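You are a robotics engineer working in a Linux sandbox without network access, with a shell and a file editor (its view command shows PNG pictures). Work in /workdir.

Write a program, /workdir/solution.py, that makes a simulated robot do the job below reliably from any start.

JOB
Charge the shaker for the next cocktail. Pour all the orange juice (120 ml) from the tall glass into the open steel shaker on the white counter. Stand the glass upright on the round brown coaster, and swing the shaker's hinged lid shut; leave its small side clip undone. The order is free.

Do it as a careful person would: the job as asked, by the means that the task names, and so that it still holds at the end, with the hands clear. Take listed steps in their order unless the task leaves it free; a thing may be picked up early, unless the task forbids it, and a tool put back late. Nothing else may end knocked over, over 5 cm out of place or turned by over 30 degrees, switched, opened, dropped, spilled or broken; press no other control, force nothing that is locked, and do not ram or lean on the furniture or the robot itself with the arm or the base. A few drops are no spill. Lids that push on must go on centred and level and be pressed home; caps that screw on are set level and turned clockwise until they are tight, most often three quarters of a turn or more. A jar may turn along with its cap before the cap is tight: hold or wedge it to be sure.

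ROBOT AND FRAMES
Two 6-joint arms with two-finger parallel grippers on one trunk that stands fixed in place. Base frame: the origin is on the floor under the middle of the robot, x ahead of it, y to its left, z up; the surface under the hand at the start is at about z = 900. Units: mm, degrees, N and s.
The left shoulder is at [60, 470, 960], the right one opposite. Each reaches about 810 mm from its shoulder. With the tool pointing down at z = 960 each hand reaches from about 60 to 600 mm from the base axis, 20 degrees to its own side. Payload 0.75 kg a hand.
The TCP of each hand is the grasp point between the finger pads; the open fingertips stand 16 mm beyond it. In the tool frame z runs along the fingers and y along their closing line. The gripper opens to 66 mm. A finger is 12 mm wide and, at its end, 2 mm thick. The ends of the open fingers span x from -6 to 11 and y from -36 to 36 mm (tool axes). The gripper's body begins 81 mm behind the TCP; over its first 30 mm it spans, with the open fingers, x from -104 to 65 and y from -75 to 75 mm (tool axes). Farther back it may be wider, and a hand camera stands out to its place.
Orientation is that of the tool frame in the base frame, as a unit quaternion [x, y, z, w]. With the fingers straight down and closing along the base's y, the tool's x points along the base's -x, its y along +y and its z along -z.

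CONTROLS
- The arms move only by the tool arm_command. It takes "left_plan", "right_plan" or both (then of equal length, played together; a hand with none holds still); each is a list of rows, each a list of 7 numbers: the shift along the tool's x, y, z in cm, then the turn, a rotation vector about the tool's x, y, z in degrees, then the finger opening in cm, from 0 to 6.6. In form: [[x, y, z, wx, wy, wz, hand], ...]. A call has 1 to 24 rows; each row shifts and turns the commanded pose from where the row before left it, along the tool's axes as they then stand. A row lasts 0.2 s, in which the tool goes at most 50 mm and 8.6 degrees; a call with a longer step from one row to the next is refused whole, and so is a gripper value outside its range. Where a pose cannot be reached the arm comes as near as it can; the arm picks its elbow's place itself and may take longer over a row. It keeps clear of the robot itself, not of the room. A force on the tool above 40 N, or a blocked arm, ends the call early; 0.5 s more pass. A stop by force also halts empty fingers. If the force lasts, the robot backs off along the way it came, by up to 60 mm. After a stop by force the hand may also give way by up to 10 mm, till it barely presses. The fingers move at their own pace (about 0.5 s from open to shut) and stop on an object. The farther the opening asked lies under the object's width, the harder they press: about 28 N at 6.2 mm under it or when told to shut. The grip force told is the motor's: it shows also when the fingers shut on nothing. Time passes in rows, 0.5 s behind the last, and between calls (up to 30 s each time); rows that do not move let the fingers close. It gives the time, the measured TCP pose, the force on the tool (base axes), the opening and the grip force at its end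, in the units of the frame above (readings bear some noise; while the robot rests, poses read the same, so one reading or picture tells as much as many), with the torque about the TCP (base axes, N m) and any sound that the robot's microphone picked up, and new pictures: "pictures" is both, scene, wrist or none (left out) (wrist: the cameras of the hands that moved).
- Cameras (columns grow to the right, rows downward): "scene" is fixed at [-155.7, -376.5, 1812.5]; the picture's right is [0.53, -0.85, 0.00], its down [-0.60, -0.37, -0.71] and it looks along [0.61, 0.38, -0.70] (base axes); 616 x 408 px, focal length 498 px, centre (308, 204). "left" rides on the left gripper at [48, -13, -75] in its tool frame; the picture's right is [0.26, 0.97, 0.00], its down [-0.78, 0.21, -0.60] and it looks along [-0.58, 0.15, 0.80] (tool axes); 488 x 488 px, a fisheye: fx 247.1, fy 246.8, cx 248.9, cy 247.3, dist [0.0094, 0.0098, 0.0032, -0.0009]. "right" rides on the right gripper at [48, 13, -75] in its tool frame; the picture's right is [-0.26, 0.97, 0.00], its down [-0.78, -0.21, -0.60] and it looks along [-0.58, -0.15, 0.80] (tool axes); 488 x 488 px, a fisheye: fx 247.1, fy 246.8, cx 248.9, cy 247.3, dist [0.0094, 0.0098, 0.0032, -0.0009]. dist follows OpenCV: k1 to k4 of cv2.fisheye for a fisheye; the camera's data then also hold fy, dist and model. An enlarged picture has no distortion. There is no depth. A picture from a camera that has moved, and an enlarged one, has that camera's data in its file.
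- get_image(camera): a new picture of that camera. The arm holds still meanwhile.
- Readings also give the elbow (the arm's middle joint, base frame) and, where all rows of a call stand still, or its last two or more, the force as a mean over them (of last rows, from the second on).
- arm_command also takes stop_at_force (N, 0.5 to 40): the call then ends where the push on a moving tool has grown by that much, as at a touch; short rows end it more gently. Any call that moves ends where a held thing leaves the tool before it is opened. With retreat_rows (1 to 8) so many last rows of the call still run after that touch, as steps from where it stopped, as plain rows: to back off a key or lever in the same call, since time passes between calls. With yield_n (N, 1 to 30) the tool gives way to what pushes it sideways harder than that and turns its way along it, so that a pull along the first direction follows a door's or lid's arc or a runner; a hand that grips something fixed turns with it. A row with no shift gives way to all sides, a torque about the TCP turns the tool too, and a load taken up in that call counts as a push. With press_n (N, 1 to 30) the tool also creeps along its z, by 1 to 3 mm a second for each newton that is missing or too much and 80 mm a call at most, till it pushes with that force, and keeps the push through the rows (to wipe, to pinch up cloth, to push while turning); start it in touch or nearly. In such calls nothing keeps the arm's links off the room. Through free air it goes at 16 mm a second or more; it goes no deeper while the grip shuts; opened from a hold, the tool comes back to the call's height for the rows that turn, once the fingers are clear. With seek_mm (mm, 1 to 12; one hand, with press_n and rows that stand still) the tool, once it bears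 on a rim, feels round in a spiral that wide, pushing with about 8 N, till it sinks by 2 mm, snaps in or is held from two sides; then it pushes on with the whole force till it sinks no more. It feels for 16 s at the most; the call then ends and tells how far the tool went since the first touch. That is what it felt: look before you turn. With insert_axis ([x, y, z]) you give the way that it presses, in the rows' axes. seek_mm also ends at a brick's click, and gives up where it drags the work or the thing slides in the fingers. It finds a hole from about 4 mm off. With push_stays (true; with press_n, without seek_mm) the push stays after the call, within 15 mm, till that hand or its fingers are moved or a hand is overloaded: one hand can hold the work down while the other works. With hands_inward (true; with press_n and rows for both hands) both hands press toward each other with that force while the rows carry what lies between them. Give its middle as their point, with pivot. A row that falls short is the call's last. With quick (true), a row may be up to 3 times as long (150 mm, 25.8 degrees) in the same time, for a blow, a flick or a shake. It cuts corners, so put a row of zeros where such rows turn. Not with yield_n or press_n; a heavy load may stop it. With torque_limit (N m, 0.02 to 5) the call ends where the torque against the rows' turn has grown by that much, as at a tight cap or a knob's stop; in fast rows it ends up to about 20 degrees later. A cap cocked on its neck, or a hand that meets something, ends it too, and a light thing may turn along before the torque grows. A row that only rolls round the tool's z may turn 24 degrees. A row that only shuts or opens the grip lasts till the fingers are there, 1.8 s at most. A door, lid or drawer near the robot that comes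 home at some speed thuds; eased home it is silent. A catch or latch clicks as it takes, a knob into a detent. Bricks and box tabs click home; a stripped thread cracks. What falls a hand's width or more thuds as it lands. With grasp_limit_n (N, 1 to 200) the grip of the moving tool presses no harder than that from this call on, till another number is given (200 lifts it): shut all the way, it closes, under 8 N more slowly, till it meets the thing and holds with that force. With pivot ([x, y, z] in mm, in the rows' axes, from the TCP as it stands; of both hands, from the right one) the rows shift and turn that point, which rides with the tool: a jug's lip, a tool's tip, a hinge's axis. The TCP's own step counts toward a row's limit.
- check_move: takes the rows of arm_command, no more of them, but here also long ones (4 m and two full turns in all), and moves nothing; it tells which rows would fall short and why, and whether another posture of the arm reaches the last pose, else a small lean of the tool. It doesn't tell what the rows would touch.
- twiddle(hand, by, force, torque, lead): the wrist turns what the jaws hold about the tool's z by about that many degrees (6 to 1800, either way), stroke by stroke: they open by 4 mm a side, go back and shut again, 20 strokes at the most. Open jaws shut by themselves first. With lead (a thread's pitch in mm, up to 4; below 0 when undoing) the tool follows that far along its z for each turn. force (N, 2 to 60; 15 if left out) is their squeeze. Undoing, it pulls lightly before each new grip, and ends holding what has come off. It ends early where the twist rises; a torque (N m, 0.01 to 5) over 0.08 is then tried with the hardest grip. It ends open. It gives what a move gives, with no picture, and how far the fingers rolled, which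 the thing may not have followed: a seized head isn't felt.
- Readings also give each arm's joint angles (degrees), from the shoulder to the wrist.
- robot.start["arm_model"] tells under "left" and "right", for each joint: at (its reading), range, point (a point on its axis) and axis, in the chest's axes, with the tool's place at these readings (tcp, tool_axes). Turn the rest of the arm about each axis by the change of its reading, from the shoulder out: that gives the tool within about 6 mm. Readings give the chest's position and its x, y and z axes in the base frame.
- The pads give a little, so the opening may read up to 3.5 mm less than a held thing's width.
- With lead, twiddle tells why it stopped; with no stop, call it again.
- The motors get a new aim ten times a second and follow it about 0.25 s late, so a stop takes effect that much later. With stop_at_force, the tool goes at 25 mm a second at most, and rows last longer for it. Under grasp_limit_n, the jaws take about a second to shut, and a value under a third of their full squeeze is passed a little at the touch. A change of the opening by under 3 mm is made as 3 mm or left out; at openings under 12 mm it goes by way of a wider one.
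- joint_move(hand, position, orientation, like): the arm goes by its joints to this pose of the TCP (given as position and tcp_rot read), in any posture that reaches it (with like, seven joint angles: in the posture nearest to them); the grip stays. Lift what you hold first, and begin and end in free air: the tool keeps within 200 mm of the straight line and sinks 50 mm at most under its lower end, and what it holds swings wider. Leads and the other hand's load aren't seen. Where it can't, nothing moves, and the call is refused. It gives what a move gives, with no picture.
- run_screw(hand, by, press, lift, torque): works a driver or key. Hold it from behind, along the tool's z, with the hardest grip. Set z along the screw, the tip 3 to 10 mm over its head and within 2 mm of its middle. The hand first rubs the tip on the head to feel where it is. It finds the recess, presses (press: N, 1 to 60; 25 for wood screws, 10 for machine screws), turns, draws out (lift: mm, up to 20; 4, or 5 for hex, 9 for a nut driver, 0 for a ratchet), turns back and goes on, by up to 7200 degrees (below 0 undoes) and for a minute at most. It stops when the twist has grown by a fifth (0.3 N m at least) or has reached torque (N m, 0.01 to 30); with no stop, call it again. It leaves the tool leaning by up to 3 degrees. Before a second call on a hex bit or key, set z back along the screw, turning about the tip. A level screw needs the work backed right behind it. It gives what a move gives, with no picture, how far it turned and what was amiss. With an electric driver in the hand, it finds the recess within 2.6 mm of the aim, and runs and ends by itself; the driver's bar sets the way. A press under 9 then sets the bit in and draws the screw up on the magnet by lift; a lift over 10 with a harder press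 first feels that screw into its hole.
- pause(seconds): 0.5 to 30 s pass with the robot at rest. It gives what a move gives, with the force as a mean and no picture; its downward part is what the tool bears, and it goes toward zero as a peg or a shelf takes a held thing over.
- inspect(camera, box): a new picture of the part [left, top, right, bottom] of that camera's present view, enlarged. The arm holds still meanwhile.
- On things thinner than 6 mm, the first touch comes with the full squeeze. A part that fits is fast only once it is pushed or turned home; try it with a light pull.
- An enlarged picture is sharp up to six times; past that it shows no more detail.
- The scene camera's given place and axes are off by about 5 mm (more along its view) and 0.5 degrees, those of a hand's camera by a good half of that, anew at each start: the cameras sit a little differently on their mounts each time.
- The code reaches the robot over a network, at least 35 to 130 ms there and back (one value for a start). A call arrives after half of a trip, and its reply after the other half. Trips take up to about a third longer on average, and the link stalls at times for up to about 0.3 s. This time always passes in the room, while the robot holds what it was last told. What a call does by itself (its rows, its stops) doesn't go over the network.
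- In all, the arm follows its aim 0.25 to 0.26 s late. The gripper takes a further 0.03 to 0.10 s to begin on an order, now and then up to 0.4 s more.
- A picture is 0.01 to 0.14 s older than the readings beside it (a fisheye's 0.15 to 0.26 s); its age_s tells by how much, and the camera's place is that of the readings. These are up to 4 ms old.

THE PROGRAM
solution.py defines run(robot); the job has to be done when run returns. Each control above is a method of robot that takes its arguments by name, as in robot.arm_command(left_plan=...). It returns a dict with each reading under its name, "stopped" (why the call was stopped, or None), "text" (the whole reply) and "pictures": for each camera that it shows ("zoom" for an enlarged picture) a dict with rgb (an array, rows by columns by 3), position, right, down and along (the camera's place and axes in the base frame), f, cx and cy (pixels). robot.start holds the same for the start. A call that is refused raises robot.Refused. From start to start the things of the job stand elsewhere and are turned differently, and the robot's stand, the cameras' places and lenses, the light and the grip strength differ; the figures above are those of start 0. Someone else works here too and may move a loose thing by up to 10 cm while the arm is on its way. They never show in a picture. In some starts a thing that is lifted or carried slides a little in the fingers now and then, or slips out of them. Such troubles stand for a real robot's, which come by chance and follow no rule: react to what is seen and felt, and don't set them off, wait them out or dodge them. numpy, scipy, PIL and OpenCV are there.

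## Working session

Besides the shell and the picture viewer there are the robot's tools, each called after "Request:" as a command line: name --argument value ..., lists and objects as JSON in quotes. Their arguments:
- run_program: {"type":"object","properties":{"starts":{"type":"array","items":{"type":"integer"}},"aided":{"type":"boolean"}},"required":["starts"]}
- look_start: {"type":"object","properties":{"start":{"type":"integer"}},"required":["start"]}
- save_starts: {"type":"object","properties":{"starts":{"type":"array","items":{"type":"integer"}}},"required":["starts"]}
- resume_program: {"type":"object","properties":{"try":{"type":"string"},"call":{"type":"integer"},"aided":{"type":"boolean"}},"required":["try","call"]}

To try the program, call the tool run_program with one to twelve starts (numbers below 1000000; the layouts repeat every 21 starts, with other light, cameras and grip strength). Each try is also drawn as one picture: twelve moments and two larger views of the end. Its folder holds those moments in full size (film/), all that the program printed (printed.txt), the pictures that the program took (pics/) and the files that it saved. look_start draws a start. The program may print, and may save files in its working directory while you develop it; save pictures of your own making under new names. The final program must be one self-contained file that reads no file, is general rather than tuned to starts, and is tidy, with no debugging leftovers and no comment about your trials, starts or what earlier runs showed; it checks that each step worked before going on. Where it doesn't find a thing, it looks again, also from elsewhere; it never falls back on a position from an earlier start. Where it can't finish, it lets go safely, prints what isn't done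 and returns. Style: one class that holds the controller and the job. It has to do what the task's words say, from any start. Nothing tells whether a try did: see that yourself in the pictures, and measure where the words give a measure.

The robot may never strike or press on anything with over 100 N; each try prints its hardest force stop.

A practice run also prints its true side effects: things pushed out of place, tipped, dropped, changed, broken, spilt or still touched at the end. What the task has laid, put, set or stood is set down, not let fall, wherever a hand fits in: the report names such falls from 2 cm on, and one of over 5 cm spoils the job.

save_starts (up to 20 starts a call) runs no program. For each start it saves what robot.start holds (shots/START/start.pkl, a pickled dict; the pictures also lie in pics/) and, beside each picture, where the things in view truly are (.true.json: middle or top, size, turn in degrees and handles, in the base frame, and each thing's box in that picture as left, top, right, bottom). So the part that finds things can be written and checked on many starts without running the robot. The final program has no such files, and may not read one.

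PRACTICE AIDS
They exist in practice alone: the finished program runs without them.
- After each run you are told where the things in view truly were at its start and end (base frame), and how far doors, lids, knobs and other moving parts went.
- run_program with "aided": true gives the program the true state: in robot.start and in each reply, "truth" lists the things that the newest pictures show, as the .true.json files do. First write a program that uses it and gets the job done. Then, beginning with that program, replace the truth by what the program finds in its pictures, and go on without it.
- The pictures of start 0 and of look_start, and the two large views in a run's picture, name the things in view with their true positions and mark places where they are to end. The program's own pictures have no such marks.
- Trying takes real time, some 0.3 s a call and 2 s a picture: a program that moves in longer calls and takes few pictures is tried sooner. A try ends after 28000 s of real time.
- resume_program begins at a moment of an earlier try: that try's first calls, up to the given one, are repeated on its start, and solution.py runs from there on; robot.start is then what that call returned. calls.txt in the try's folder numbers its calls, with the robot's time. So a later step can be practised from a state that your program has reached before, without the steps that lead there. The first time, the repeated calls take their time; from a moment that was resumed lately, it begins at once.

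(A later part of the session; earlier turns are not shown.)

```bash
cd /workdir/dev; cat p4_motion.py
```

```text
    # ---------------------------------------------------------------- moving the arms

    def note(self, reply):
        """Take in a reply's readings. The further an arm has moved, the less its known error can be trusted."""
        for hand in HANDS:
            if hand + "_position" in reply:
                travel = np.abs(self.joints_of(reply, hand) - self.joints_of(self.readings[hand], hand)).max()
                self.doubt(hand, DRIFT * np.sqrt(min(travel / 40.0, 1.0)))
                self.readings[hand] = reply
        return reply

    def steps_between(self, hand, aims):
        """The tool's shifts and turns, in its own axes, from each of these joint aims to the next."""
        tools = self.forward(hand, aims)
        steps = np.linalg.inv(tools[:-1]) @ tools[1:]
        return steps[:, :3, 3], self.spin_of(steps[:, :3, :3])

    def send(self, hand, aims):
        """One call, with a row for each of these joint aims. Tells whether it ran to its end."""
        shifts, turns = self.steps_between(hand, np.vstack([self.command[hand], aims]))
        rows = np.column_stack([shifts / 10.0, turns, np.full(len(aims), self.opening[hand])])
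        reply = self.note(self.robot.arm_command(**{hand + "_plan": rows.tolist()}))
        short = "out of reach" in reply["text"]
        self.command[hand] = self.aim_for(hand, self.joints(hand), 0.0) if short else aims[-1]
        if reply["stopped"]:
            self.command[hand] = self.joints_of(reply, hand)
        self.clicked = self.clicked or "click" in (reply.get("heard") or "")
        if self.holder == hand and reply[hand + "_width"] < 10.0 * GRIP + 2.5:
            self.let_go()
            raise RuntimeError("the glass slipped out of the fingers")
        return not (reply["stopped"] or short)

    def let_go(self):
        """From now on the glass is taken to stand by itself, about under where it was held."""
        foot = self.place_of("glass")[:2, 3]
        self.holder = None
        self.forget("glass", [*foot, self.ground("glass", foot), 0.0, 0.0, 0.0], [10.0, 10.0, *SPREAD["glass"][2:]])

    def aim_for(self, hand, joints, motion):
        """The joint angles to command for true ones, allowing for the soft joints' sag and their friction."""
        reach = np.linalg.norm((self.forward(hand, joints)[..., :3, 3] - SHOULDER[hand])[..., :2], axis=-1, keepdims=True)
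        load = (self.holder == hand) * (1.0 if self.juice else 0.65)
        sag, friction = (np.array(base) + reach / 600.0 * np.array(slope) for base, slope in (SAG, FRICTION))
        give = sag + load * reach / 600.0 * np.array(LOAD_SAG) + friction * np.clip(motion / 0.15, -1.0, 1.0)
        return joints - self.state[BLOCK[hand]] + give + self.lag[hand]

    @staticmethod
    def resample(path, lengths, shares):
        """The points at these shares of a path whose legs have these lengths."""
        ends = np.concatenate([[0.0], np.cumsum(lengths + 1e-6)])
        return np.column_stack([np.interp(shares * ends[-1], ends, column) for column in path.T])

    def play(self, hand, path, speed, turn_speed):
        """Send the arm along true joint angles, easing in and out of each call. Tells whether it got to the end.

        Where the wrist is straight its joints line up: that is passed slowly, and no row ends right on it.
        """
        legs = np.stack([path[:-1], path[1:]], 1)
        aims = np.vstack([self.command[hand], self.aim_for(hand, legs, np.diff(legs, axis=1)).reshape(-1, 6)])
        aims = np.vstack([*np.linspace(aims[:-1], aims[1:], 8, False, axis=1), aims[-1]])
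        shifts, turns = self.steps_between(hand, aims)
        joint_speed = np.where(np.abs(aims[1:, 4]) < 12.0, 16.0, 45.0)
        rows = np.max([np.linalg.norm(shifts, axis=1) / speed, np.linalg.norm(turns, axis=1) / turn_speed,
                       np.abs(np.diff(aims, axis=0)).max(1) / joint_speed], 0) / ROW_TIME
        calls, ramp = int(rows.sum() / 22.0) + 1, 2 + (speed > 100.0)
        count = int(rows.sum() / calls) + ramp
        pace = np.tile(np.minimum(np.minimum(np.arange(count), np.arange(count)[::-1]) + 1.0, ramp), calls)
        aims = self.resample(aims, rows, np.cumsum(pace) / pace.sum())
        aims[:, 4] = np.copysign(np.maximum(np.abs(aims[:, 4]), 0.7), aims[:, 4])
        return all(self.send(hand, batch) for batch in np.split(aims, calls))

    def glide(self, hand, joints, speed, turn_speed, tries=4):
        """Take the arm through these true joint angles. Speeds are in mm and degrees a second.

        The joints' friction alone can trip the force stop of a stretched arm, where shoulder and elbow work against
        each other. It then goes on slowly, in short steps in which both raise the hand and lower it by turns.
        """
        path = way = np.vstack([self.joints(hand), joints])
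        for slowing in range(1, tries + 1):
            if self.play(hand, way, speed / slowing, turn_speed / slowing):
                return
            stopped = self.readings[hand]["stopped"]
            if stopped and self.joints(hand)[2] > 85.0:
                break
            lengths = np.abs(np.diff(path, axis=0) / [8.0, 2.0, 3.0, 20.0, 10.0, 20.0]).max(1)
            path = self.resample(path, lengths, np.linspace(0.0, 1.0, int(lengths.sum()) + 2))
            path = np.vstack([self.joints(hand), path[np.abs(path[:-1] - self.joints(hand)).max(1).argmin() + 1:]])
            corners = (path[:-1] + path[1:]) / 2.0
            corners[:, 1:3] = np.minimum(path[:-1], path[1:])[:, 1:3] - 0.2
            way = np.insert(path, np.arange(1, len(path)), corners, axis=0) if stopped else path
        raise RuntimeError(f"the {hand} arm was stopped")

    def raise_glass(self):
        """Ease the held glass straight up, if it is low over the counter."""
        rise, tool = COUNTER + LIFT - self.place_of("glass")[2, 3], self.tool(self.holder)
        if rise > 0.7 * LIFT:
            self.follow(self.holder, self.pose(tool[:3, 3] + rise * UP, tool[:3, :3]), 25.0)

    def travel(self, hand, joints, toward=None):
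        """Take an arm to a posture. On its way `toward` a thing, it stops short to see that nobody has moved it."""
        if self.holder == hand:
            self.raise_glass()
        self.lag[hand] = np.zeros(6)
        path, speed = self.route(hand, joints), 150.0 if self.holder == hand else 190.0
        places = self.forward(hand, path)[:, :3, 3]
        far = np.flatnonzero(np.linalg.norm(places - places[-1], axis=1) > 90.0)
        if toward and len(far):
            pause = max([index for index in far if abs(path[index, 4]) > 8.0], default=0) + 1
            self.glide(hand, path[:pause], speed, 36.0)
            self.watch(toward)
            path, speed = path[pause:], 100.0
        self.glide(hand, path, speed, 36.0)
        if np.abs(self.joints(hand) - joints).max() > 15.0:
            self.command[hand] = self.joints_for(hand, self.forward(hand, self.command[hand]))
            raise RuntimeError(f"the {hand} arm took another posture")

    def park(self, hand):
        posture = CARRY if self.holder == hand else self.home[hand] + self.state[BLOCK[hand]]
        if np.abs(self.joints(hand) - posture).max() > 8.0:
            self.travel(hand, posture)

    def joints_for(self, hand, poses):
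        """Joints for tool poses, with the wrist bent the way that it is now."""
        joints = self.inverse(hand, np.asarray(poses), 1 if self.joints(hand)[4] > 0 else -1)
        if not np.isfinite(joints).all():
            raise RuntimeError(f"that is out of the {hand} arm's reach")
        return joints

    def follow(self, hand, poses, speed=90.0, turn_speed=30.0, tries=4):
        """Take the tool through these true poses."""
        self.glide(hand, self.joints_for(hand, np.reshape(poses, (-1, 4, 4))), speed, turn_speed, tries)

    def settle(self, hand, pose, tolerance=3.0, tries=3):
        """The soft joints stop short of their aim: aim further by what is missing."""
        for _ in range(tries):
            if (np.abs((np.linalg.inv(pose) @ self.tool(hand))[:3, 3]) < tolerance).all():
                break
            self.lag[hand] = np.clip(self.lag[hand] + 0.8 * (self.joints_for(hand, pose) - self.joints(hand)), -2.0, 2.0)
            self.follow(hand, pose)

    def hold_still(self, hand, rows):
        self.send(hand, [self.command[hand]] * rows)

    def set_fingers(self, hand, opening):
        if opening != self.opening[hand]:
            self.opening[hand] = opening
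            self.hold_still(hand, 3)

    # ---------------------------------------------------------------- finding the things

    def look(self, camera):
        reply = self.note(self.robot.get_image(camera=camera))
        return self.make_view(camera, reply["pictures"][camera])

    def enlarge(self, camera, centre, extent):
        """An enlarged picture of what lies within `extent` of a point."""
        view = self.blank_view(camera)
        whole = view["picture"]
        point = self.carry(np.linalg.inv(self.camera_pose(view, self.state)), np.array([centre]))[0]
        size = np.array(whole["rgb"].shape[1::-1])
        half = max(whole["f"] * extent / np.linalg.norm(point), 34.0)
        if half > 0.3 * size[1]:
            return self.look(camera)
        pixel = np.clip(self.project(whole, point), half, size - half)
        reply = self.robot.inspect(camera=camera, box=[int(value) for value in (*(pixel - half), *(pixel + half))])
        return self.make_view(camera, reply["pictures"]["zoom"])

    def close_up(self, camera, name, margin=0.0):
        centre = self.carry(self.place_of(name), np.array([UP * CENTRE[name]]))[0]
        return self.enlarge(camera, centre, EXTENT[name] + margin)

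    def cameras_on(self, name, cameras):
        """Those of some cameras that should show a fair part of a thing; the fixed one first, if it shows half."""
        shares = {}
        for camera in cameras:
            view = self.blank_view(camera)
            shares[camera] = min(self.visible_outline(name, view, self.seen_pose(name, view, self.state))[2], 0.5)
        return [camera for camera in sorted(shares, key=shares.get, reverse=True) if shares[camera] > 0.2]

    def find(self, name, views):
        """Search whole pictures for a thing, and examine the likeliest places enlarged. Tells whether it was found."""
        guesses, seen = [], []
        for view in views:
            for guess in self.candidates(name, view, SEARCH_LOW, SEARCH_HIGH, 5):
                pose = self.pose(guess[:3], self.turn(2, guess[5]))
                pose = np.linalg.inv(self.camera_pose(view, self.state)) @ pose
                if self.visible_outline(name, dict(view, searching=True), pose)[2] > 0.2:
                    guesses.append((guess[6] * (1.3 if view["camera"] == "scene" else 1.0), view["camera"], guess[:3]))
        for _, camera, foot in sorted(guesses, key=lambda guess: -guess[0]):
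            if len(seen) < 4 and all(camera != other or np.linalg.norm(foot - place) > 30.0 for other, place in seen):
                seen.append((camera, foot))
                result = self.match(name, self.enlarge(camera, foot + UP * CENTRE[name], EXTENT[name] + 20.0), foot, 40.0)
                if self.evidence(result) > SURE_MARK[name]:
                    self.accept(result)
                    self.known.add(name)
                    return True
        return False

    def search(self, *names):
        """Search the counter for things: from here, then with each hand in turn on a lookout. Tells what is missing."""
        views = [self.look(camera) for camera in CAMERAS]
        missing = [name for name in names if not self.find(name, views)]
        for turn, hand in ((turn, hand) for turn in LOOKOUT_TURNS for hand in HANDS[::-1]):
            if missing:
                self.park(HANDS[hand == "left"])
                self.travel(hand, ((CARRY if self.holder == hand else LOOKOUT) + turn * np.eye(6)[0]) * JOINT_SIGN[hand])
                views = [self.look(camera) for camera in ("scene", hand)]
                missing = [name for name in missing if not self.find(name, views)]
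        return missing

    def check(self, name, cameras=CAMERAS):
        """Look whether a thing is still where it was, and follow it if not. Tells how far it went; None if unseen."""
        before = self.place_of(name)
        for camera in self.cameras_on(name, cameras):
            view = self.close_up(camera, name)
            result = self.fit(name, view)
            gone = result["mark"] < LEAST_MARK[name] + 0.05 or result["surprise"] > SURPRISING
            if gone or result["mark"] < SURE_MARK[name]:
                view = self.close_up(camera, name, 100.0) if gone else view
                moved = self.match(name, view, before[:3, 3], 110.0 if gone else 15.0)
                to_beat = result["mark"] + (-0.08 if result["surprise"] > SURPRISING else 0.08)
                result = moved if self.evidence(moved) > max(to_beat, SURE_MARK[name]) else result
            if self.evidence(result) > LEAST_MARK[name]:
                self.accept(result)
                if name == "shaker" and camera == "scene" and result["share"] > 0.7:
                    self.lid = self.read_lid(view)
                mark = HINGE[None] * (name == "shaker")
                return np.linalg.norm(self.carry(self.place_of(name), mark) - self.carry(before, mark))
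        return None

    def locate(self, name):
        """Make sure of a thing's place."""
        if (name not in self.known or self.check(name) is None) and self.search(name):
            raise RuntimeError(f"the {name} cannot be found")

    def watch(self, name, cameras=CAMERAS, needed=False):
        """Give up the present plan if a thing has been moved, or if it is `needed` in sight and is not."""
        moved = self.check(name, cameras)
        if needed if moved is None else moved > 22.0:
            raise RuntimeError(f"the {name} is not where it was")

    def survey(self):
        for hand in HANDS:
            self.accept(self.fit("fingers", self.make_view(hand, self.robot.start["pictures"][hand])))
        self.search(*THINGS)
```

```bash
cd /workdir/dev; cat p5_job.py p9_dev.py
```

```text
    # ---------------------------------------------------------------- handling the glass

    def check_grip(self):
        """See how the glass sits in the fingers: it may have slid or swung. Gives the view that showed it."""
        self.grip, spread = self.grip_now(), [6.0, 1.5, 8.0, 1.5, 5.0, 0.1]
        self.forget("glass", np.zeros(6), spread)
        for camera in (self.holder, "scene"):
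            view = self.close_up(camera, "glass", 40.0)
            result = self.fit("glass", view)
            if result["mark"] < SURE_MARK["glass"] - 0.1 or result["surprise"] > SURPRISING - 1.0:
                slid = self.best_fit("glass", view, np.outer([-15.0, -30.0, -45.0, -60.0, -75.0], np.eye(6)[2]), spread)
                to_beat = result["mark"] + (-0.03 if result["surprise"] > SURPRISING - 1.0 else 0.1)
                result = slid if slid["mark"] > to_beat else result
            if result["mark"] > LEAST_MARK["glass"] and result["share"] > 0.3:
                self.accept(result)
                return view
        raise RuntimeError("the glass cannot be seen in the fingers")

    def grip_is_sound(self):
        return np.linalg.norm(np.linalg.inv(self.grip_now())[:3, 3] - GRIP_POINT) < 22.0

    def sight_glass(self):
        """Let the fixed camera see the held glass, if it can: that ties the hand to the things that it is near."""
        if self.cameras_on("glass", ["scene"]):
            self.doubt(self.holder, 2.0 * DRIFT)
            result = self.fit("glass", self.close_up("scene", "glass", 40.0))
            if self.evidence(result) > SURE_MARK["glass"]:
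                self.accept(result)

    def take_glass(self, plan):
        hand, grip, bearing = plan["hand"], plan["grip"], plan["bearing"]
        foot = self.place_of("glass")[:3, 3]

        def pose(back, up=0.0):
            return self.stand_path(foot, grip, bearing, [(back, up)])[0]

        self.park(HANDS[hand == "left"])
        self.set_fingers(hand, OPEN)
        self.travel(hand, plan["joints"][0], "glass")
        self.watch("glass", ["scene"])
        back = APPROACH
        try:
            for back, up, tolerance in ((APPROACH, 30.0, 60.0), (72.0, 0.0, 6.0), (42.0, 0.0, 1.0), (22.0, 0.0, 0.9)):
                for _ in range(4):
                    self.follow(hand, pose(back, up), 60.0)
                    self.settle(hand, pose(back, up), np.array([4.0, 0.7 * tolerance, 4.0]) if tolerance < 9 else 8.0)
                    self.watch("glass", [hand], needed=True)
                    foot = self.place_of("glass")[:3, 3]
                    if abs((np.linalg.inv(self.tool(hand)) @ pose(0.0))[1, 3]) < tolerance:
                        break
            self.follow(hand, pose(0.0), 40.0)
            self.set_fingers(hand, GRIP)
            if abs(self.readings[hand][hand + "_width"] - 2.0 * GLASS_RADIUS + 2.5) > 4.0:
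                raise RuntimeError("the fingers missed the glass")
        except RuntimeError:
            self.set_fingers(hand, OPEN)
            self.follow(hand, [pose(back), pose(APPROACH)], 50.0)
            raise
        self.glass_stood = foot
        self.grip, self.holder = np.linalg.inv(self.tool(hand)) @ self.place_of("glass"), hand
        self.forget("glass", np.zeros(6))
        self.raise_glass()
        self.check_grip()
        if not self.grip_is_sound():
            self.lower_glass(foot, bearing)
            raise RuntimeError("the glass slid in the fingers as it was lifted")

    def lower_glass(self, foot, bearing):
        """Lower the held glass onto a place until it stops sinking, let go, draw back and see where it stands."""
        hand = self.holder

        def pose(back, up):
            return self.stand_path(foot, grip, bearing, [(back, up)])[0]

        def height():
            return self.place_of("glass")[2, 3] - foot[2]

        self.check_grip()
        self.sight_glass()
        grip, up = self.grip_now(), np.clip(height(), 0.0, 40.0)
        self.follow(hand, pose(0.0, up))
        self.settle(hand, pose(0.0, up))
        while up > -30.0 and height() - up < 16.0 and height() > -9.0:
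            before = height()
            step = np.clip(before - 7.0, 3.5, 30.0)
            up -= step
            self.follow(hand, pose(0.0, up), 35.0, tries=1)
            if height() < 9.0 and before - height() < 0.35 * step:
                break
        if height() > 9.0:
            self.check_grip()
        if height() > 12.0:
            self.follow(hand, pose(0.0, LIFT), 25.0)
            raise RuntimeError("the glass did not come down")
        self.let_go()
        self.follow(hand, self.tool(hand))
        self.set_fingers(hand, OPEN)
        tool, way = self.tool(hand), self.turn(2, self.bearing(self.tool(hand)[:3, 2]))[:, 0]
        self.follow(hand, self.pose(tool[:3, 3] + np.outer([-30.0, -RETREAT], way) + np.outer([2.0, 15.0], UP), tool[:3, :3]), 45.0)
        self.check("glass", [hand])
        self.park(hand)
        self.locate("glass")

    def put_down(self, taker, grip):
        """Stand the held glass on the counter, where a hand can take it with this grip."""
        for name in ("shaker", "coaster"):
            self.check(name)
        plan = self.feasible([self.plan_relay(taker, grip)])
        self.travel(self.holder, plan["joints"][-1])
        self.lower_glass(plan["foot"], plan["bearing"])

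    def hold_for(self, cost_of):
        """Get the glass into the hand and grip that suit a step best; by way of the other hand where needed."""
        if not self.holder:
            self.locate("glass")
        foot, choices = self.place_of("glass")[:3, 3], []
        for hand in HANDS:
            for grip in map(self.grip_for, GRIP_PITCHES):
                take = RELAY_COST if self.holder else self.plan_stand(hand, foot, grip, APPROACH)["cost"]
                choices.append((min(take, RELAY_COST) + cost_of(hand, grip), take >= RELAY_COST, hand, grip))
        cost, relayed, hand, grip = min(choices, key=lambda choice: choice[0])
        if not np.isfinite(cost):
            raise RuntimeError("neither arm gets there")
        if self.holder and self.grip_is_sound() and cost_of(self.holder, self.grip_now()) <= cost + 6.0:
            return
        if relayed and not self.holder:
            self.take_glass(self.feasible(self.plan_stand(giver, foot, self.grip_for(pitch), APPROACH)
                                          for giver in HANDS for pitch in GRIP_PITCHES))
        if relayed:
            self.put_down(hand, grip)
        self.take_glass(self.feasible([self.plan_stand(hand, self.place_of("glass")[:3, 3], grip, APPROACH)]))

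    @staticmethod
    def feasible(plans):
        plan = min(plans, key=lambda plan: plan["cost"])
        if not np.isfinite(plan["cost"]):
            raise RuntimeError("there is no room or reach for it")
        return plan

    # ---------------------------------------------------------------- the job

    def coaster_top(self):
        return self.place_of("coaster")[:3, 3] + UP * COASTER_HEIGHT

    def plan_coaster(self, hand, grip):
        return self.plan_stand(hand, self.coaster_top(), grip, RETREAT)

    def pour_juice(self):
        for name in ("shaker", "coaster"):
            self.locate(name)
        self.hold_for(lambda hand, grip: self.plan_pour(hand, grip)["cost"]
                      + min(self.plan_coaster(hand, grip)["cost"], RELAY_COST))
        hand = self.holder
        self.locate("shaker")
        plan = self.feasible([self.plan_pour(hand, self.grip_now())])

        def tip(goal, turn_speed):
            tilt = self.tilt(self.place_of("glass"))
            tilts = np.linspace(tilt, goal, int(abs(goal - tilt) / 5.0) + 2)[1:]
            poses = self.pour_path(self.grip_now(), plan["bearing"], plan["side"], plan["offset"], tilts)
            self.follow(hand, poses, 60.0, turn_speed)
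            self.settle(hand, poses[-1], 5.0, 2)

        self.park(HANDS[hand == "left"])
        self.travel(hand, plan["joints"][0], "shaker")
        self.watch("shaker", needed=True)
        full = self.orange_level(self.check_grip())
        if not self.grip_is_sound():
            raise RuntimeError("the glass has slid in the fingers")
        self.sight_glass()
        for _ in range(2):
            try:
                tip(20.0, 25.0)
                tip(42.0, 25.0)
                self.watch("shaker")
                for goal, turn_speed in ((56.0, 20.0), (78.0, 8.0), (96.0, 7.0), (POUR[-1, 0], 12.0)):
                    tip(goal, turn_speed)
                self.hold_still(hand, 15)
                self.juice = False
            finally:
                if self.holder:
                    tip(0.0, 30.0)
            if self.orange_level(self.check_grip()) < 0.6 * full:
                break

    def stand_glass(self):
        self.locate("coaster")
        self.hold_for(lambda hand, grip: self.plan_coaster(hand, grip)["cost"])
        hand = self.holder
        plan = self.feasible([self.plan_coaster(hand, self.grip_now())])
        self.park(HANDS[hand == "left"])
        self.travel(hand, plan["joints"][-1])
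        self.watch("coaster")
        self.lower_glass(self.coaster_top(), plan["bearing"])
        self.locate("coaster")

    def shut_lid(self):
        self.locate("shaker")
        plan = self.feasible(map(self.plan_lid, HANDS))
        hand = plan["hand"]

        def path(angles, away=0.0, lift=0.0):
            return self.lid_path(plan["bearing"], plan["pitch"], plan["stroke"], np.array(angles, float), away, lift)

        self.park(HANDS[hand == "left"])
        self.set_fingers(hand, SHUT)
        self.travel(hand, plan["joints"][0], "shaker")
        self.watch("shaker", needed=True)
        self.settle(hand, path([self.lid], 1.0)[0])
        self.check("shaker", [hand])
        self.clicked = False
        self.follow(hand, path([self.lid], 0.3), 40.0)
        self.follow(hand, path(np.linspace(self.lid, min(self.lid, 15.0), 10)), 45.0)
        self.settle(hand, path([15.0])[0], 5.0, 1)
        for depth in range(0, 24, 4):
            if not self.clicked:
                self.follow(hand, path([0.0], lift=6.0 - depth), 20.0, tries=1)
        self.lid = 0.0
        self.follow(hand, path([0.0], lift=45.0), 60.0)
        self.park(hand)
        self.set_fingers(hand, OPEN)
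        self.locate("shaker")

    def glass_stands(self):
        """Whether the glass was last seen standing wholly on the coaster."""
        return (not self.holder and {"glass", "coaster"} <= self.known
                and np.linalg.norm(self.place_of("glass")[:3, 3] - self.coaster_top()) < COASTER_RADIUS - GLASS_RADIUS - 4.0)

    def clear_away(self):
        """Set a held glass down, take the hands out of the way and look at how things stand."""
        if self.holder:
            self.put_down(self.holder, self.grip_now())
        for hand in HANDS:
            self.park(hand)
        for name in ("glass", "coaster", "shaker"):
            self.locate(name)

    def attempt(self, step):
        """Try a step, and tell whether it came to its end."""
        try:
            step()
        except (RuntimeError, self.robot.Refused) as setback:
            print(f"Setback in {step.__name__}: {setback}")
            self.setbacks += 1
            for hand in HANDS:
                self.doubt(hand, 3.0 * DRIFT)
            return False
        return True

    def run(self):
        steps = (("pour the juice into the shaker", self.pour_juice, lambda: not self.juice),
                 ("stand the glass on the coaster", self.stand_glass, self.glass_stands),
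                 ("shut the lid", self.shut_lid, lambda: self.lid < 3.0))
        self.attempt(self.survey)
        for _ in range(2):
            for _, step, done in steps:
                for _ in range(ATTEMPTS):
                    if not done():
                        self.attempt(step)
                if self.juice:
                    break
            clear = any(self.attempt(self.clear_away) for _ in range(ATTEMPTS))
            left = [task for task, _, done in steps if not done()] + ["clear the hands away and check the result"] * (not clear)
            if not left:
                return
        print("Not done: " + "; ".join(left))


def run(robot):
    ShakerJob(robot).run()


import pickle, time, traceback, builtins
NM={'glass':'tall glass','coaster':'coaster','shaker':'shaker','measure':'spirit measure','lid':'lid','clip':'clip'}
MODE='@MODE@'
class Spy:
    def __init__(s,r): s.r=r; s.start=r.start; s.Refused=r.Refused; s.T={}; s.n=0; s.t=0; s.job=None; s.out=open('dev.txt','w'); s.calls=[]; s.see(r.start)
    def say(s,*a): builtins.print('[%d %.0fs]'%(s.n,s.t),*a,file=s.out,flush=True)
    def see(s,rep):
        s.t=rep.get('time',s.t)
        for t in rep.get('truth',None) or []:
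            for k,v in NM.items():
                if t['name'].endswith(v):
                    o=s.T.get(k); s.T[k]=t; held=k=='glass' and s.job and s.job.holder
                    if o and not held and k not in('lid','clip') and (np.linalg.norm(np.subtract(o['centre'],t['centre']))>2.5 or abs(o['tilt']-t['tilt'])>2): s.say('TRUTH moved',k,o['centre'],t['centre'],'yaw',o['yaw'],t['yaw'],'tilt',t['tilt'])
                    if o and k in('lid','clip') and abs(o['now']-t['now'])>.9: s.say('TRUTH',k,o['now'],t['now'])
    def __getattr__(s,name):
        f=getattr(s.r,name)
        def g(**k):
            try: rep=f(**k)
            except s.Refused as e: s.say('REFUSED',name,str(e)[:200]); raise
            s.n+=1; s.see(rep); s.calls.append((name,k,{a:b for a,b in rep.items() if a not in('pictures','text')}))
            if rep.get('stopped'): s.say('STOP',name,rep['stopped'][:90])
            for l in rep.get('text','').split('\n'):
                if l.startswith('sound') or 'heard' in l or 'microphone' in l or 'short' in l: s.say('TEXT',l[:200])
            return rep
        return g
class Dev(ShakerJob):
    def __init__(s,r): super().__init__(r); s.log=[]; s.depth=0; r.job=s
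    def err(s,name,state):
        t=s.robot.T.get(name)
        if not t: return ''
        P=s.thing_pose(name,s.readings,state); c=s.carry(P,np.array([{'glass':[0,0,75.],'coaster':[0,0,3.],'shaker':[0,5,82.],'measure':[0,0,44.]}[name]]))[0]
        o='err %s'%np.round(c-t['centre']).astype(int)
        if name=='shaker': o+=' yaw %.0f'%((s.bearing(P[:3,0])-t['yaw']+180)%360-180)
        if name=='glass': o+=' tilt %.0f/%.0f'%(s.tilt(P),t['tilt'])
        return o
    def fit(s,name,view):
        if not s.depth: s.keep('fit',name,view)
        r=super().fit(name,view)
        if not s.depth: s.robot.say('  fit',name,view['camera'],'m %.2f sh %.2f su %.1f'%(r['mark'],r['share'],r['surprise']),s.err(name,r['state']))
        return r
    def keep(s,what,name,view,*a):
        if 'png' not in view: view['png']=dict(view['picture'],rgb=cv2.imencode('.png',view['picture']['rgb'])[1])
        s.log.append(dict(what=what,name=name,n=s.robot.n,camera=view['camera'],picture=view['png'],args=a,truth=dict(s.robot.T),
            job={k:(getattr(s,k).copy() if hasattr(getattr(s,k),'copy') else getattr(s,k)) for k in('state','cover','known','holder','grip','juice','lid')},
            readings={h:{a:b for a,b in view['readings'][h].items() if a.startswith(h)} for h in HANDS}))
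    def match(s,name,view,c,reach):
        s.keep('match',name,view,c,reach); s.depth+=1; r=super().match(name,view,c,reach); s.depth-=1
        s.robot.say('  match',name,view['camera'],reach,'m %.2f sh %.2f'%(r['mark'],r['share']),s.err(name,r['state'])); return r
    def best_fit(s,name,view,*a):
        s.depth+=1; r=super().best_fit(name,view,*a); s.depth-=1
        if not s.depth: s.robot.say('  slides',name,view['camera'],'m %.2f sh %.2f'%(r['mark'],r['share']),s.err(name,r['state']))
        return r
    def read_lid(s,view):
        a=super().read_lid(view); s.robot.say('  lid read',a,'true',s.robot.T.get('lid',{}).get('now')); return a
    def orange_level(s,view):
        a=super().orange_level(view); s.robot.say('  orange %.2f'%a); return a
    def travel(s,hand,joints,toward=None):
        try: super().travel(hand,joints,toward)
        finally: s.robot.say(' travel',hand,np.round(joints).astype(int),'off',np.round(s.joints(hand)-joints,1))
    def feasible(s,plans):
        p=ShakerJob.feasible(plans); s.robot.say(' plan',{k:(round(float(v)) if not isinstance(v,str) else v) for k,v in p.items() if k in('hand','cost','gap','bearing','side','offset','pitch')},p['stroke'][[0,3,5]].astype(int) if 'stroke' in p else '',p['joints'][0].round().astype(int),p['joints'][-1].round().astype(int)); return p
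def traced(name):
    def g(s,*a,**k):
        s.robot.say(name,*[x for x in a if isinstance(x,str)])
        return getattr(ShakerJob,name)(s,*a,**k)
    return g
    
for n in 'survey search take_glass lower_glass put_down pour_juice stand_glass shut_lid clear_away'.split(): f=traced(n); f.__name__=n; setattr(Dev,n,f)
def run(robot):
    global print
    spy=Spy(robot); J=Dev(spy); t0=time.process_time(); print=lambda *a: spy.say('PRINT',*a)
    try: J.survey() if MODE=='survey' else J.run()
    except Exception: spy.say('CRASH',traceback.format_exc()); builtins.print('CRASH')
    spy.say('cpu %.0f'%(time.process_time()-t0))
    pickle.dump(dict(log=J.log,calls=spy.calls,start=robot.start),open('log.pkl','wb'))
```

```bash
cd /workdir/dev; ./build.sh; cat build.sh; cmp <(head -n 1200 ../solution.py) <(head -n 1200 final.py) && echo same
```

```text
1300 final.py
#!/bin/sh
cd /workdir/dev; cat p0_head.py p1_geometry.py p2_vision.py p3_plan.py p4_motion.py p5_job.py > final.py
if [ "$1" = final ]; then cp final.py ../solution.py; else cat final.py p9_dev.py | sed "s/@MODE@/$1/" > ../solution.py; fi
cp final.py tmp.py; python -m py_compile ../solution.py && python -m pyflakes final.py 2>/dev/null; wc -l final.py
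same
```

Request:
run_program --starts '[29,2145,4,37,38,26,21,24,25,43,19,12]' --aided true

```text
start 29: the program ran to its end; ended at 185 s after 126 calls; force stops 0; side effects: none; picture: runs/025_start29/film.png
truly, at the start (base frame, mm): tall glass middle [317.0, -151.0, 975.0], turned 26.0 degrees; left steel shaker middle [431.0, 165.0, 982.0], turned -81.0 degrees; coaster middle [630.0, -286.0, 903.0], turned -1.0 degrees; left steel shaker lid middle [486.0, 174.0, 1115.0], turned to 95.0 degrees (shut 0.0, open 105.0); spirit measure middle [450.0, 282.0, 944.0], turned -90.0 degrees; left steel shaker clip middle [374.0, 109.0, 1039.0], turned to 50.0 degrees (shut 0.0, open 50.0)
truly, at the end (base frame, mm): tall glass middle [630.0, -288.0, 981.0], turned -12.0 degrees; left steel shaker middle [431.0, 165.0, 982.0], turned -81.0 degrees; coaster middle [630.0, -286.0, 903.0], turned -1.0 degrees; left steel shaker lid middle [425.0, 164.0, 1058.0], turned to -0.0 degrees (shut 0.0, open 105.0); spirit measure middle [450.0, 282.0, 944.0], turned -90.0 degrees; left steel shaker clip middle [374.0, 109.0, 1039.0], turned to 50.0 degrees (shut 0.0, open 50.0)
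truly, parts that move: left steel shaker lid turns from 0 (shut) to 105 (open) degrees: 95 at the start, -0 to 95 on the way, -0 at the end; left steel shaker clip turns from 0 (shut) to 50 (open) degrees: 50 at the start, 50 to 50 on the way, 50 at the end

start 2145: the program ran to its end; ended at 225 s after 172 calls; force stops 0; side effects: none; picture: runs/025_start2145/film.png
truly, at the start (base frame, mm): tall glass middle [357.0, -114.0, 975.0], turned 1.0 degrees; left steel shaker middle [516.0, 50.0, 982.0], turned 145.0 degrees; coaster middle [581.0, -225.0, 903.0], turned 54.0 degrees; left steel shaker lid middle [483.0, 5.0, 1115.0], turned to 95.0 degrees (shut 0.0, open 105.0); spirit measure middle [404.0, 200.0, 944.0], turned -90.0 degrees; left steel shaker clip middle [515.0, 130.0, 1039.0], turned to 50.0 degrees (shut 0.0, open 50.0)
truly, at the end (base frame, mm): tall glass middle [394.0, -80.0, 975.0], turned 37.0 degrees; left steel shaker middle [516.0, 50.0, 982.0], turned 145.0 degrees; coaster middle [581.0, -225.0, 903.0], turned 54.0 degrees; left steel shaker lid middle [519.0, 55.0, 1058.0], turned to -0.0 degrees (shut 0.0, open 105.0); spirit measure middle [404.0, 200.0, 944.0], turned -90.0 degrees; left steel shaker clip middle [515.0, 130.0, 1039.0], turned to 50.0 degrees (shut 0.0, open 50.0)
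truly, parts that move: left steel shaker lid turns from 0 (shut) to 105 (open) degrees: 95 at the start, -0 to 95 on the way, -0 at the end; left steel shaker clip turns from 0 (shut) to 50 (open) degrees: 50 at the start, 50 to 50 on the way, 50 at the end

start 4: the program ran to its end; ended at 187 s after 137 calls; force stops 0; side effects: coaster was pushed out of place; picture: runs/025_start4/film.png
truly, at the start (base frame, mm): tall glass middle [474.0, -72.0, 975.0], turned -108.0 degrees; left steel shaker middle [598.0, 224.0, 982.0], turned -93.0 degrees; coaster middle [613.0, -137.0, 903.0], turned -170.0 degrees; left steel shaker lid middle [654.0, 221.0, 1115.0], turned to 95.0 degrees (shut 0.0, open 105.0); spirit measure middle [500.0, 347.0, 944.0], turned -90.0 degrees; left steel shaker clip middle [531.0, 181.0, 1039.0], turned to 50.0 degrees (shut 0.0, open 50.0)
truly, at the end (base frame, mm): tall glass middle [653.0, -169.0, 981.0], turned -122.0 degrees; left steel shaker middle [600.0, 222.0, 982.0], turned -95.0 degrees; coaster middle [651.0, -176.0, 903.0], turned -174.0 degrees; left steel shaker lid middle [594.0, 223.0, 1058.0], turned to -0.0 degrees (shut 0.0, open 105.0); spirit measure middle [500.0, 347.0, 944.0], turned -90.0 degrees; left steel shaker clip middle [531.0, 182.0, 1039.0], turned to 50.0 degrees (shut 0.0, open 50.0)
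truly, parts that move: left steel shaker lid turns from 0 (shut) to 105 (open) degrees: 95 at the start, -0 to 95 on the way, -0 at the end; left steel shaker clip turns from 0 (shut) to 50 (open) degrees: 50 at the start, 50 to 50 on the way, 50 at the end

start 37: the program ran to its end; ended at 189 s after 123 calls; force stops 0; side effects: none; picture: runs/025_start37/film.png
truly, at the start (base frame, mm): tall glass middle [461.0, -55.0, 975.0], turned -86.0 degrees; left steel shaker middle [408.0, 73.0, 982.0], turned -12.0 degrees; coaster middle [418.0, -250.0, 903.0], turned -71.0 degrees; left steel shaker lid middle [420.0, 129.0, 1115.0], turned to 95.0 degrees (shut 0.0, open 105.0); spirit measure middle [423.0, 350.0, 944.0], turned -90.0 degrees
truly, at the end (base frame, mm): tall glass middle [413.0, -245.0, 981.0], turned -130.0 degrees; left steel shaker middle [408.0, 73.0, 982.0], turned -12.0 degrees; coaster middle [420.0, -250.0, 903.0], turned -71.0 degrees; left steel shaker lid middle [407.0, 68.0, 1058.0], turned to -0.0 degrees (shut 0.0, open 105.0); spirit measure middle [423.0, 350.0, 944.0], turned -90.0 degrees
truly, parts that move: left steel shaker lid turns from 0 (shut) to 105 (open) degrees: 95 at the start, -0 to 95 on the way, -0 at the end; left steel shaker clip turns from 0 (shut) to 50 (open) degrees: 50 at the start, 50 to 50 on the way, 50 at the end

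start 38: the program ran to its end; ended at 132 s after 86 calls; force stops 0; side effects: none; picture: runs/025_start38/film.png
truly, at the start (base frame, mm): tall glass middle [308.0, -136.0, 975.0], turned -177.0 degrees; left steel shaker middle [401.0, -1.0, 982.0], turned -123.0 degrees; coaster middle [455.0, -437.0, 903.0], turned -149.0 degrees; left steel shaker lid middle [448.0, -32.0, 1115.0], turned to 95.0 degrees (shut 0.0, open 105.0); spirit measure middle [353.0, 200.0, 944.0], turned -90.0 degrees
truly, at the end (base frame, mm): tall glass middle [455.0, -436.0, 981.0], turned -165.0 degrees; left steel shaker middle [401.0, -1.0, 982.0], turned -123.0 degrees; coaster middle [456.0, -438.0, 903.0], turned -149.0 degrees; left steel shaker lid middle [396.0, 2.0, 1058.0], turned to -0.0 degrees (shut 0.0, open 105.0); spirit measure middle [353.0, 200.0, 944.0], turned -90.0 degrees
truly, parts that move: left steel shaker lid turns from 0 (shut) to 105 (open) degrees: 95 at the start, -0 to 95 on the way, -0 at the end; left steel shaker clip turns from 0 (shut) to 50 (open) degrees: 50 at the start, 50 to 50 on the way, 50 at the end

start 26: the program ran to its end; ended at 142 s after 91 calls; force stops 0; side effects: none; picture: runs/025_start26/film.png
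truly, at the start (base frame, mm): tall glass middle [513.0, -53.0, 975.0], turned 66.0 degrees; left steel shaker middle [380.0, 123.0, 982.0], turned 176.0 degrees; coaster middle [579.0, -179.0, 903.0], turned 18.0 degrees; left steel shaker lid middle [376.0, 67.0, 1115.0], turned to 95.0 degrees (shut 0.0, open 105.0); spirit measure middle [450.0, 393.0, 944.0], turned -90.0 degrees; left steel shaker clip middle [338.0, 191.0, 1039.0], turned to 50.0 degrees (shut 0.0, open 50.0)
truly, at the end (base frame, mm): tall glass middle [577.0, -184.0, 981.0], turned 37.0 degrees; left steel shaker middle [380.0, 123.0, 982.0], turned 176.0 degrees; coaster middle [580.0, -179.0, 903.0], turned 18.0 degrees; left steel shaker lid middle [380.0, 129.0, 1058.0], turned to -0.0 degrees (shut 0.0, open 105.0); left steel shaker clip middle [338.0, 191.0, 1039.0], turned to 50.0 degrees (shut 0.0, open 50.0)
truly, parts that move: left steel shaker lid turns from 0 (shut) to 105 (open) degrees: 95 at the start, -0 to 95 on the way, -0 at the end; left steel shaker clip turns from 0 (shut) to 50 (open) degrees: 50 at the start, 50 to 50 on the way, 50 at the end

start 21: the program ran to its end; ended at 135 s after 106 calls; force stops 0; side effects: none; picture: runs/025_start21/film.png
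truly, at the start (base frame, mm): tall glass middle [460.0, -163.0, 975.0], turned -169.0 degrees; left steel shaker middle [501.0, 2.0, 982.0], turned 12.0 degrees; coaster middle [452.0, -294.0, 903.0], turned -42.0 degrees; left steel shaker lid middle [489.0, 58.0, 1115.0], turned to 95.0 degrees (shut 0.0, open 105.0); spirit measure middle [450.0, 168.0, 944.0], turned -90.0 degrees
truly, at the end (base frame, mm): tall glass middle [455.0, -306.0, 981.0], turned 153.0 degrees; left steel shaker middle [501.0, 2.0, 982.0], turned 12.0 degrees; coaster middle [452.0, -295.0, 903.0], turned -42.0 degrees; left steel shaker lid middle [502.0, -3.0, 1058.0], turned to -0.0 degrees (shut 0.0, open 105.0); spirit measure middle [450.0, 168.0, 944.0], turned -90.0 degrees
truly, parts that move: left steel shaker lid turns from 0 (shut) to 105 (open) degrees: 95 at the start, -0 to 95 on the way, -0 at the end; left steel shaker clip turns from 0 (shut) to 50 (open) degrees: 50 at the start, 50 to 50 on the way, 50 at the end

start 24: the program ran to its end; ended at 169 s after 122 calls; force stops 0; side effects: none; picture: runs/025_start24/film.png
truly, at the start (base frame, mm): tall glass middle [357.0, -114.0, 975.0], turned 1.0 degrees; left steel shaker middle [516.0, 50.0, 982.0], turned 145.0 degrees; coaster middle [581.0, -225.0, 903.0], turned 54.0 degrees; left steel shaker lid middle [483.0, 5.0, 1115.0], turned to 95.0 degrees (shut 0.0, open 105.0); spirit measure middle [404.0, 200.0, 944.0], turned -90.0 degrees; left steel shaker clip middle [515.0, 130.0, 1039.0], turned to 50.0 degrees (shut 0.0, open 50.0)
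truly, at the end (base frame, mm): tall glass middle [582.0, -224.0, 981.0], turned -32.0 degrees; left steel shaker middle [516.0, 50.0, 982.0], turned 145.0 degrees; coaster middle [582.0, -224.0, 903.0], turned 54.0 degrees; left steel shaker lid middle [519.0, 55.0, 1058.0], turned to -0.0 degrees (shut 0.0, open 105.0); spirit measure middle [404.0, 200.0, 944.0], turned -90.0 degrees; left steel shaker clip middle [515.0, 130.0, 1039.0], turned to 50.0 degrees (shut 0.0, open 50.0)
truly, parts that move: left steel shaker lid turns from 0 (shut) to 105 (open) degrees: 95 at the start, -0 to 95 on the way, -0 at the end; left steel shaker clip turns from 0 (shut) to 50 (open) degrees: 50 at the start, 50 to 50 on the way, 50 at the end

start 25: the program ran to its end; ended at 186 s after 130 calls; force stops 0; side effects: none; picture: runs/025_start25/film.png
truly, at the start (base frame, mm): tall glass middle [474.0, -72.0, 975.0], turned -108.0 degrees; left steel shaker middle [598.0, 224.0, 982.0], turned -93.0 degrees; coaster middle [613.0, -137.0, 903.0], turned -170.0 degrees; left steel shaker lid middle [654.0, 221.0, 1115.0], turned to 95.0 degrees (shut 0.0, open 105.0); spirit measure middle [500.0, 347.0, 944.0], turned -90.0 degrees; left steel shaker clip middle [531.0, 181.0, 1039.0], turned to 50.0 degrees (shut 0.0, open 50.0)
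truly, at the end (base frame, mm): tall glass middle [609.0, -136.0, 981.0], turned -87.0 degrees; left steel shaker middle [600.0, 222.0, 982.0], turned -96.0 degrees; coaster middle [614.0, -137.0, 903.0], turned -171.0 degrees; left steel shaker lid middle [594.0, 222.0, 1058.0], turned to -0.0 degrees (shut 0.0, open 105.0); spirit measure middle [500.0, 347.0, 944.0], turned -90.0 degrees; left steel shaker clip middle [531.0, 182.0, 1039.0], turned to 50.0 degrees (shut 0.0, open 50.0)
truly, parts that move: left steel shaker lid turns from 0 (shut) to 105 (open) degrees: 95 at the start, -0 to 95 on the way, -0 at the end; left steel shaker clip turns from 0 (shut) to 50 (open) degrees: 50 at the start, 50 to 50 on the way, 50 at the end

start 43: the program ran to its end; ended at 194 s after 141 calls; force stops 0; side effects: none; picture: runs/025_start43/film.png
truly, at the start (base frame, mm): tall glass middle [375.0, 77.0, 975.0], turned 72.0 degrees; left steel shaker middle [501.0, 122.0, 982.0], turned -164.0 degrees; coaster middle [558.0, -136.0, 903.0], turned -168.0 degrees; left steel shaker lid middle [516.0, 67.0, 1115.0], turned to 95.0 degrees (shut 0.0, open 105.0); spirit measure middle [450.0, 400.0, 944.0], turned -90.0 degrees; left steel shaker clip middle [438.0, 171.0, 1039.0], turned to 50.0 degrees (shut 0.0, open 50.0)
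truly, at the end (base frame, mm): tall glass middle [556.0, -139.0, 981.0], turned 85.0 degrees; left steel shaker middle [501.0, 122.0, 982.0], turned -164.0 degrees; coaster middle [558.0, -136.0, 903.0], turned -168.0 degrees; left steel shaker lid middle [499.0, 127.0, 1058.0], turned to -0.0 degrees (shut 0.0, open 105.0); left steel shaker clip middle [438.0, 171.0, 1039.0], turned to 50.0 degrees (shut 0.0, open 50.0)
truly, parts that move: left steel shaker lid turns from 0 (shut) to 105 (open) degrees: 95 at the start, -0 to 95 on the way, -0 at the end; left steel shaker clip turns from 0 (shut) to 50 (open) degrees: 50 at the start, 50 to 50 on the way, 50 at the end

start 19: the program ran to its end; ended at 191 s after 106 calls; force stops 1, the hardest at 40 N; side effects: none; picture: runs/025_start19/film.png
truly, at the start (base frame, mm): tall glass middle [547.0, 30.0, 975.0], turned -109.0 degrees; left steel shaker middle [363.0, 128.0, 982.0], turned -140.0 degrees; coaster middle [484.0, -94.0, 903.0], turned -126.0 degrees; left steel shaker lid middle [399.0, 84.0, 1115.0], turned to 95.0 degrees (shut 0.0, open 105.0); spirit measure middle [450.0, 348.0, 944.0], turned -90.0 degrees; left steel shaker clip middle [286.0, 148.0, 1039.0], turned to 50.0 degrees (shut 0.0, open 50.0)
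truly, at the end (base frame, mm): tall glass middle [480.0, -91.0, 981.0], turned -94.0 degrees; left steel shaker middle [363.0, 128.0, 982.0], turned -140.0 degrees; coaster middle [484.0, -93.0, 903.0], turned -126.0 degrees; left steel shaker lid middle [359.0, 132.0, 1058.0], turned to -0.0 degrees (shut 0.0, open 105.0); spirit measure middle [450.0, 348.0, 944.0], turned -90.0 degrees; left steel shaker clip middle [286.0, 148.0, 1039.0], turned to 50.0 degrees (shut 0.0, open 50.0)
truly, parts that move: left steel shaker lid turns from 0 (shut) to 105 (open) degrees: 95 at the start, -0 to 95 on the way, -0 at the end; left steel shaker clip turns from 0 (shut) to 50 (open) degrees: 50 at the start, 50 to 50 on the way, 50 at the end

start 12: the program ran to its end; ended at 189 s after 131 calls; force stops 0; side effects: none; picture: runs/025_start12/film.png
truly, at the start (base frame, mm): tall glass middle [392.0, -120.0, 975.0], turned 50.0 degrees; left steel shaker middle [493.0, 67.0, 982.0], turned -130.0 degrees; coaster middle [545.0, -387.0, 903.0], turned 171.0 degrees; left steel shaker lid middle [536.0, 31.0, 1115.0], turned to 95.0 degrees (shut 0.0, open 105.0); spirit measure middle [364.0, 200.0, 944.0], turned -90.0 degrees; left steel shaker clip middle [414.0, 74.0, 1039.0], turned to 50.0 degrees (shut 0.0, open 50.0)
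truly, at the end (base frame, mm): tall glass middle [552.0, -384.0, 981.0], turned 30.0 degrees; left steel shaker middle [493.0, 67.0, 982.0], turned -131.0 degrees; coaster middle [547.0, -386.0, 903.0], turned 171.0 degrees; left steel shaker lid middle [489.0, 71.0, 1058.0], turned to -0.0 degrees (shut 0.0, open 105.0); spirit measure middle [364.0, 200.0, 944.0], turned -90.0 degrees; left steel shaker clip middle [414.0, 74.0, 1039.0], turned to 50.0 degrees (shut 0.0, open 50.0)
truly, parts that move: left steel shaker lid turns from 0 (shut) to 105 (open) degrees: 95 at the start, -0 to 95 on the way, -0 at the end; left steel shaker clip turns from 0 (shut) to 50 (open) degrees: 50 at the start, 50 to 50 on the way, 50 at the end
```

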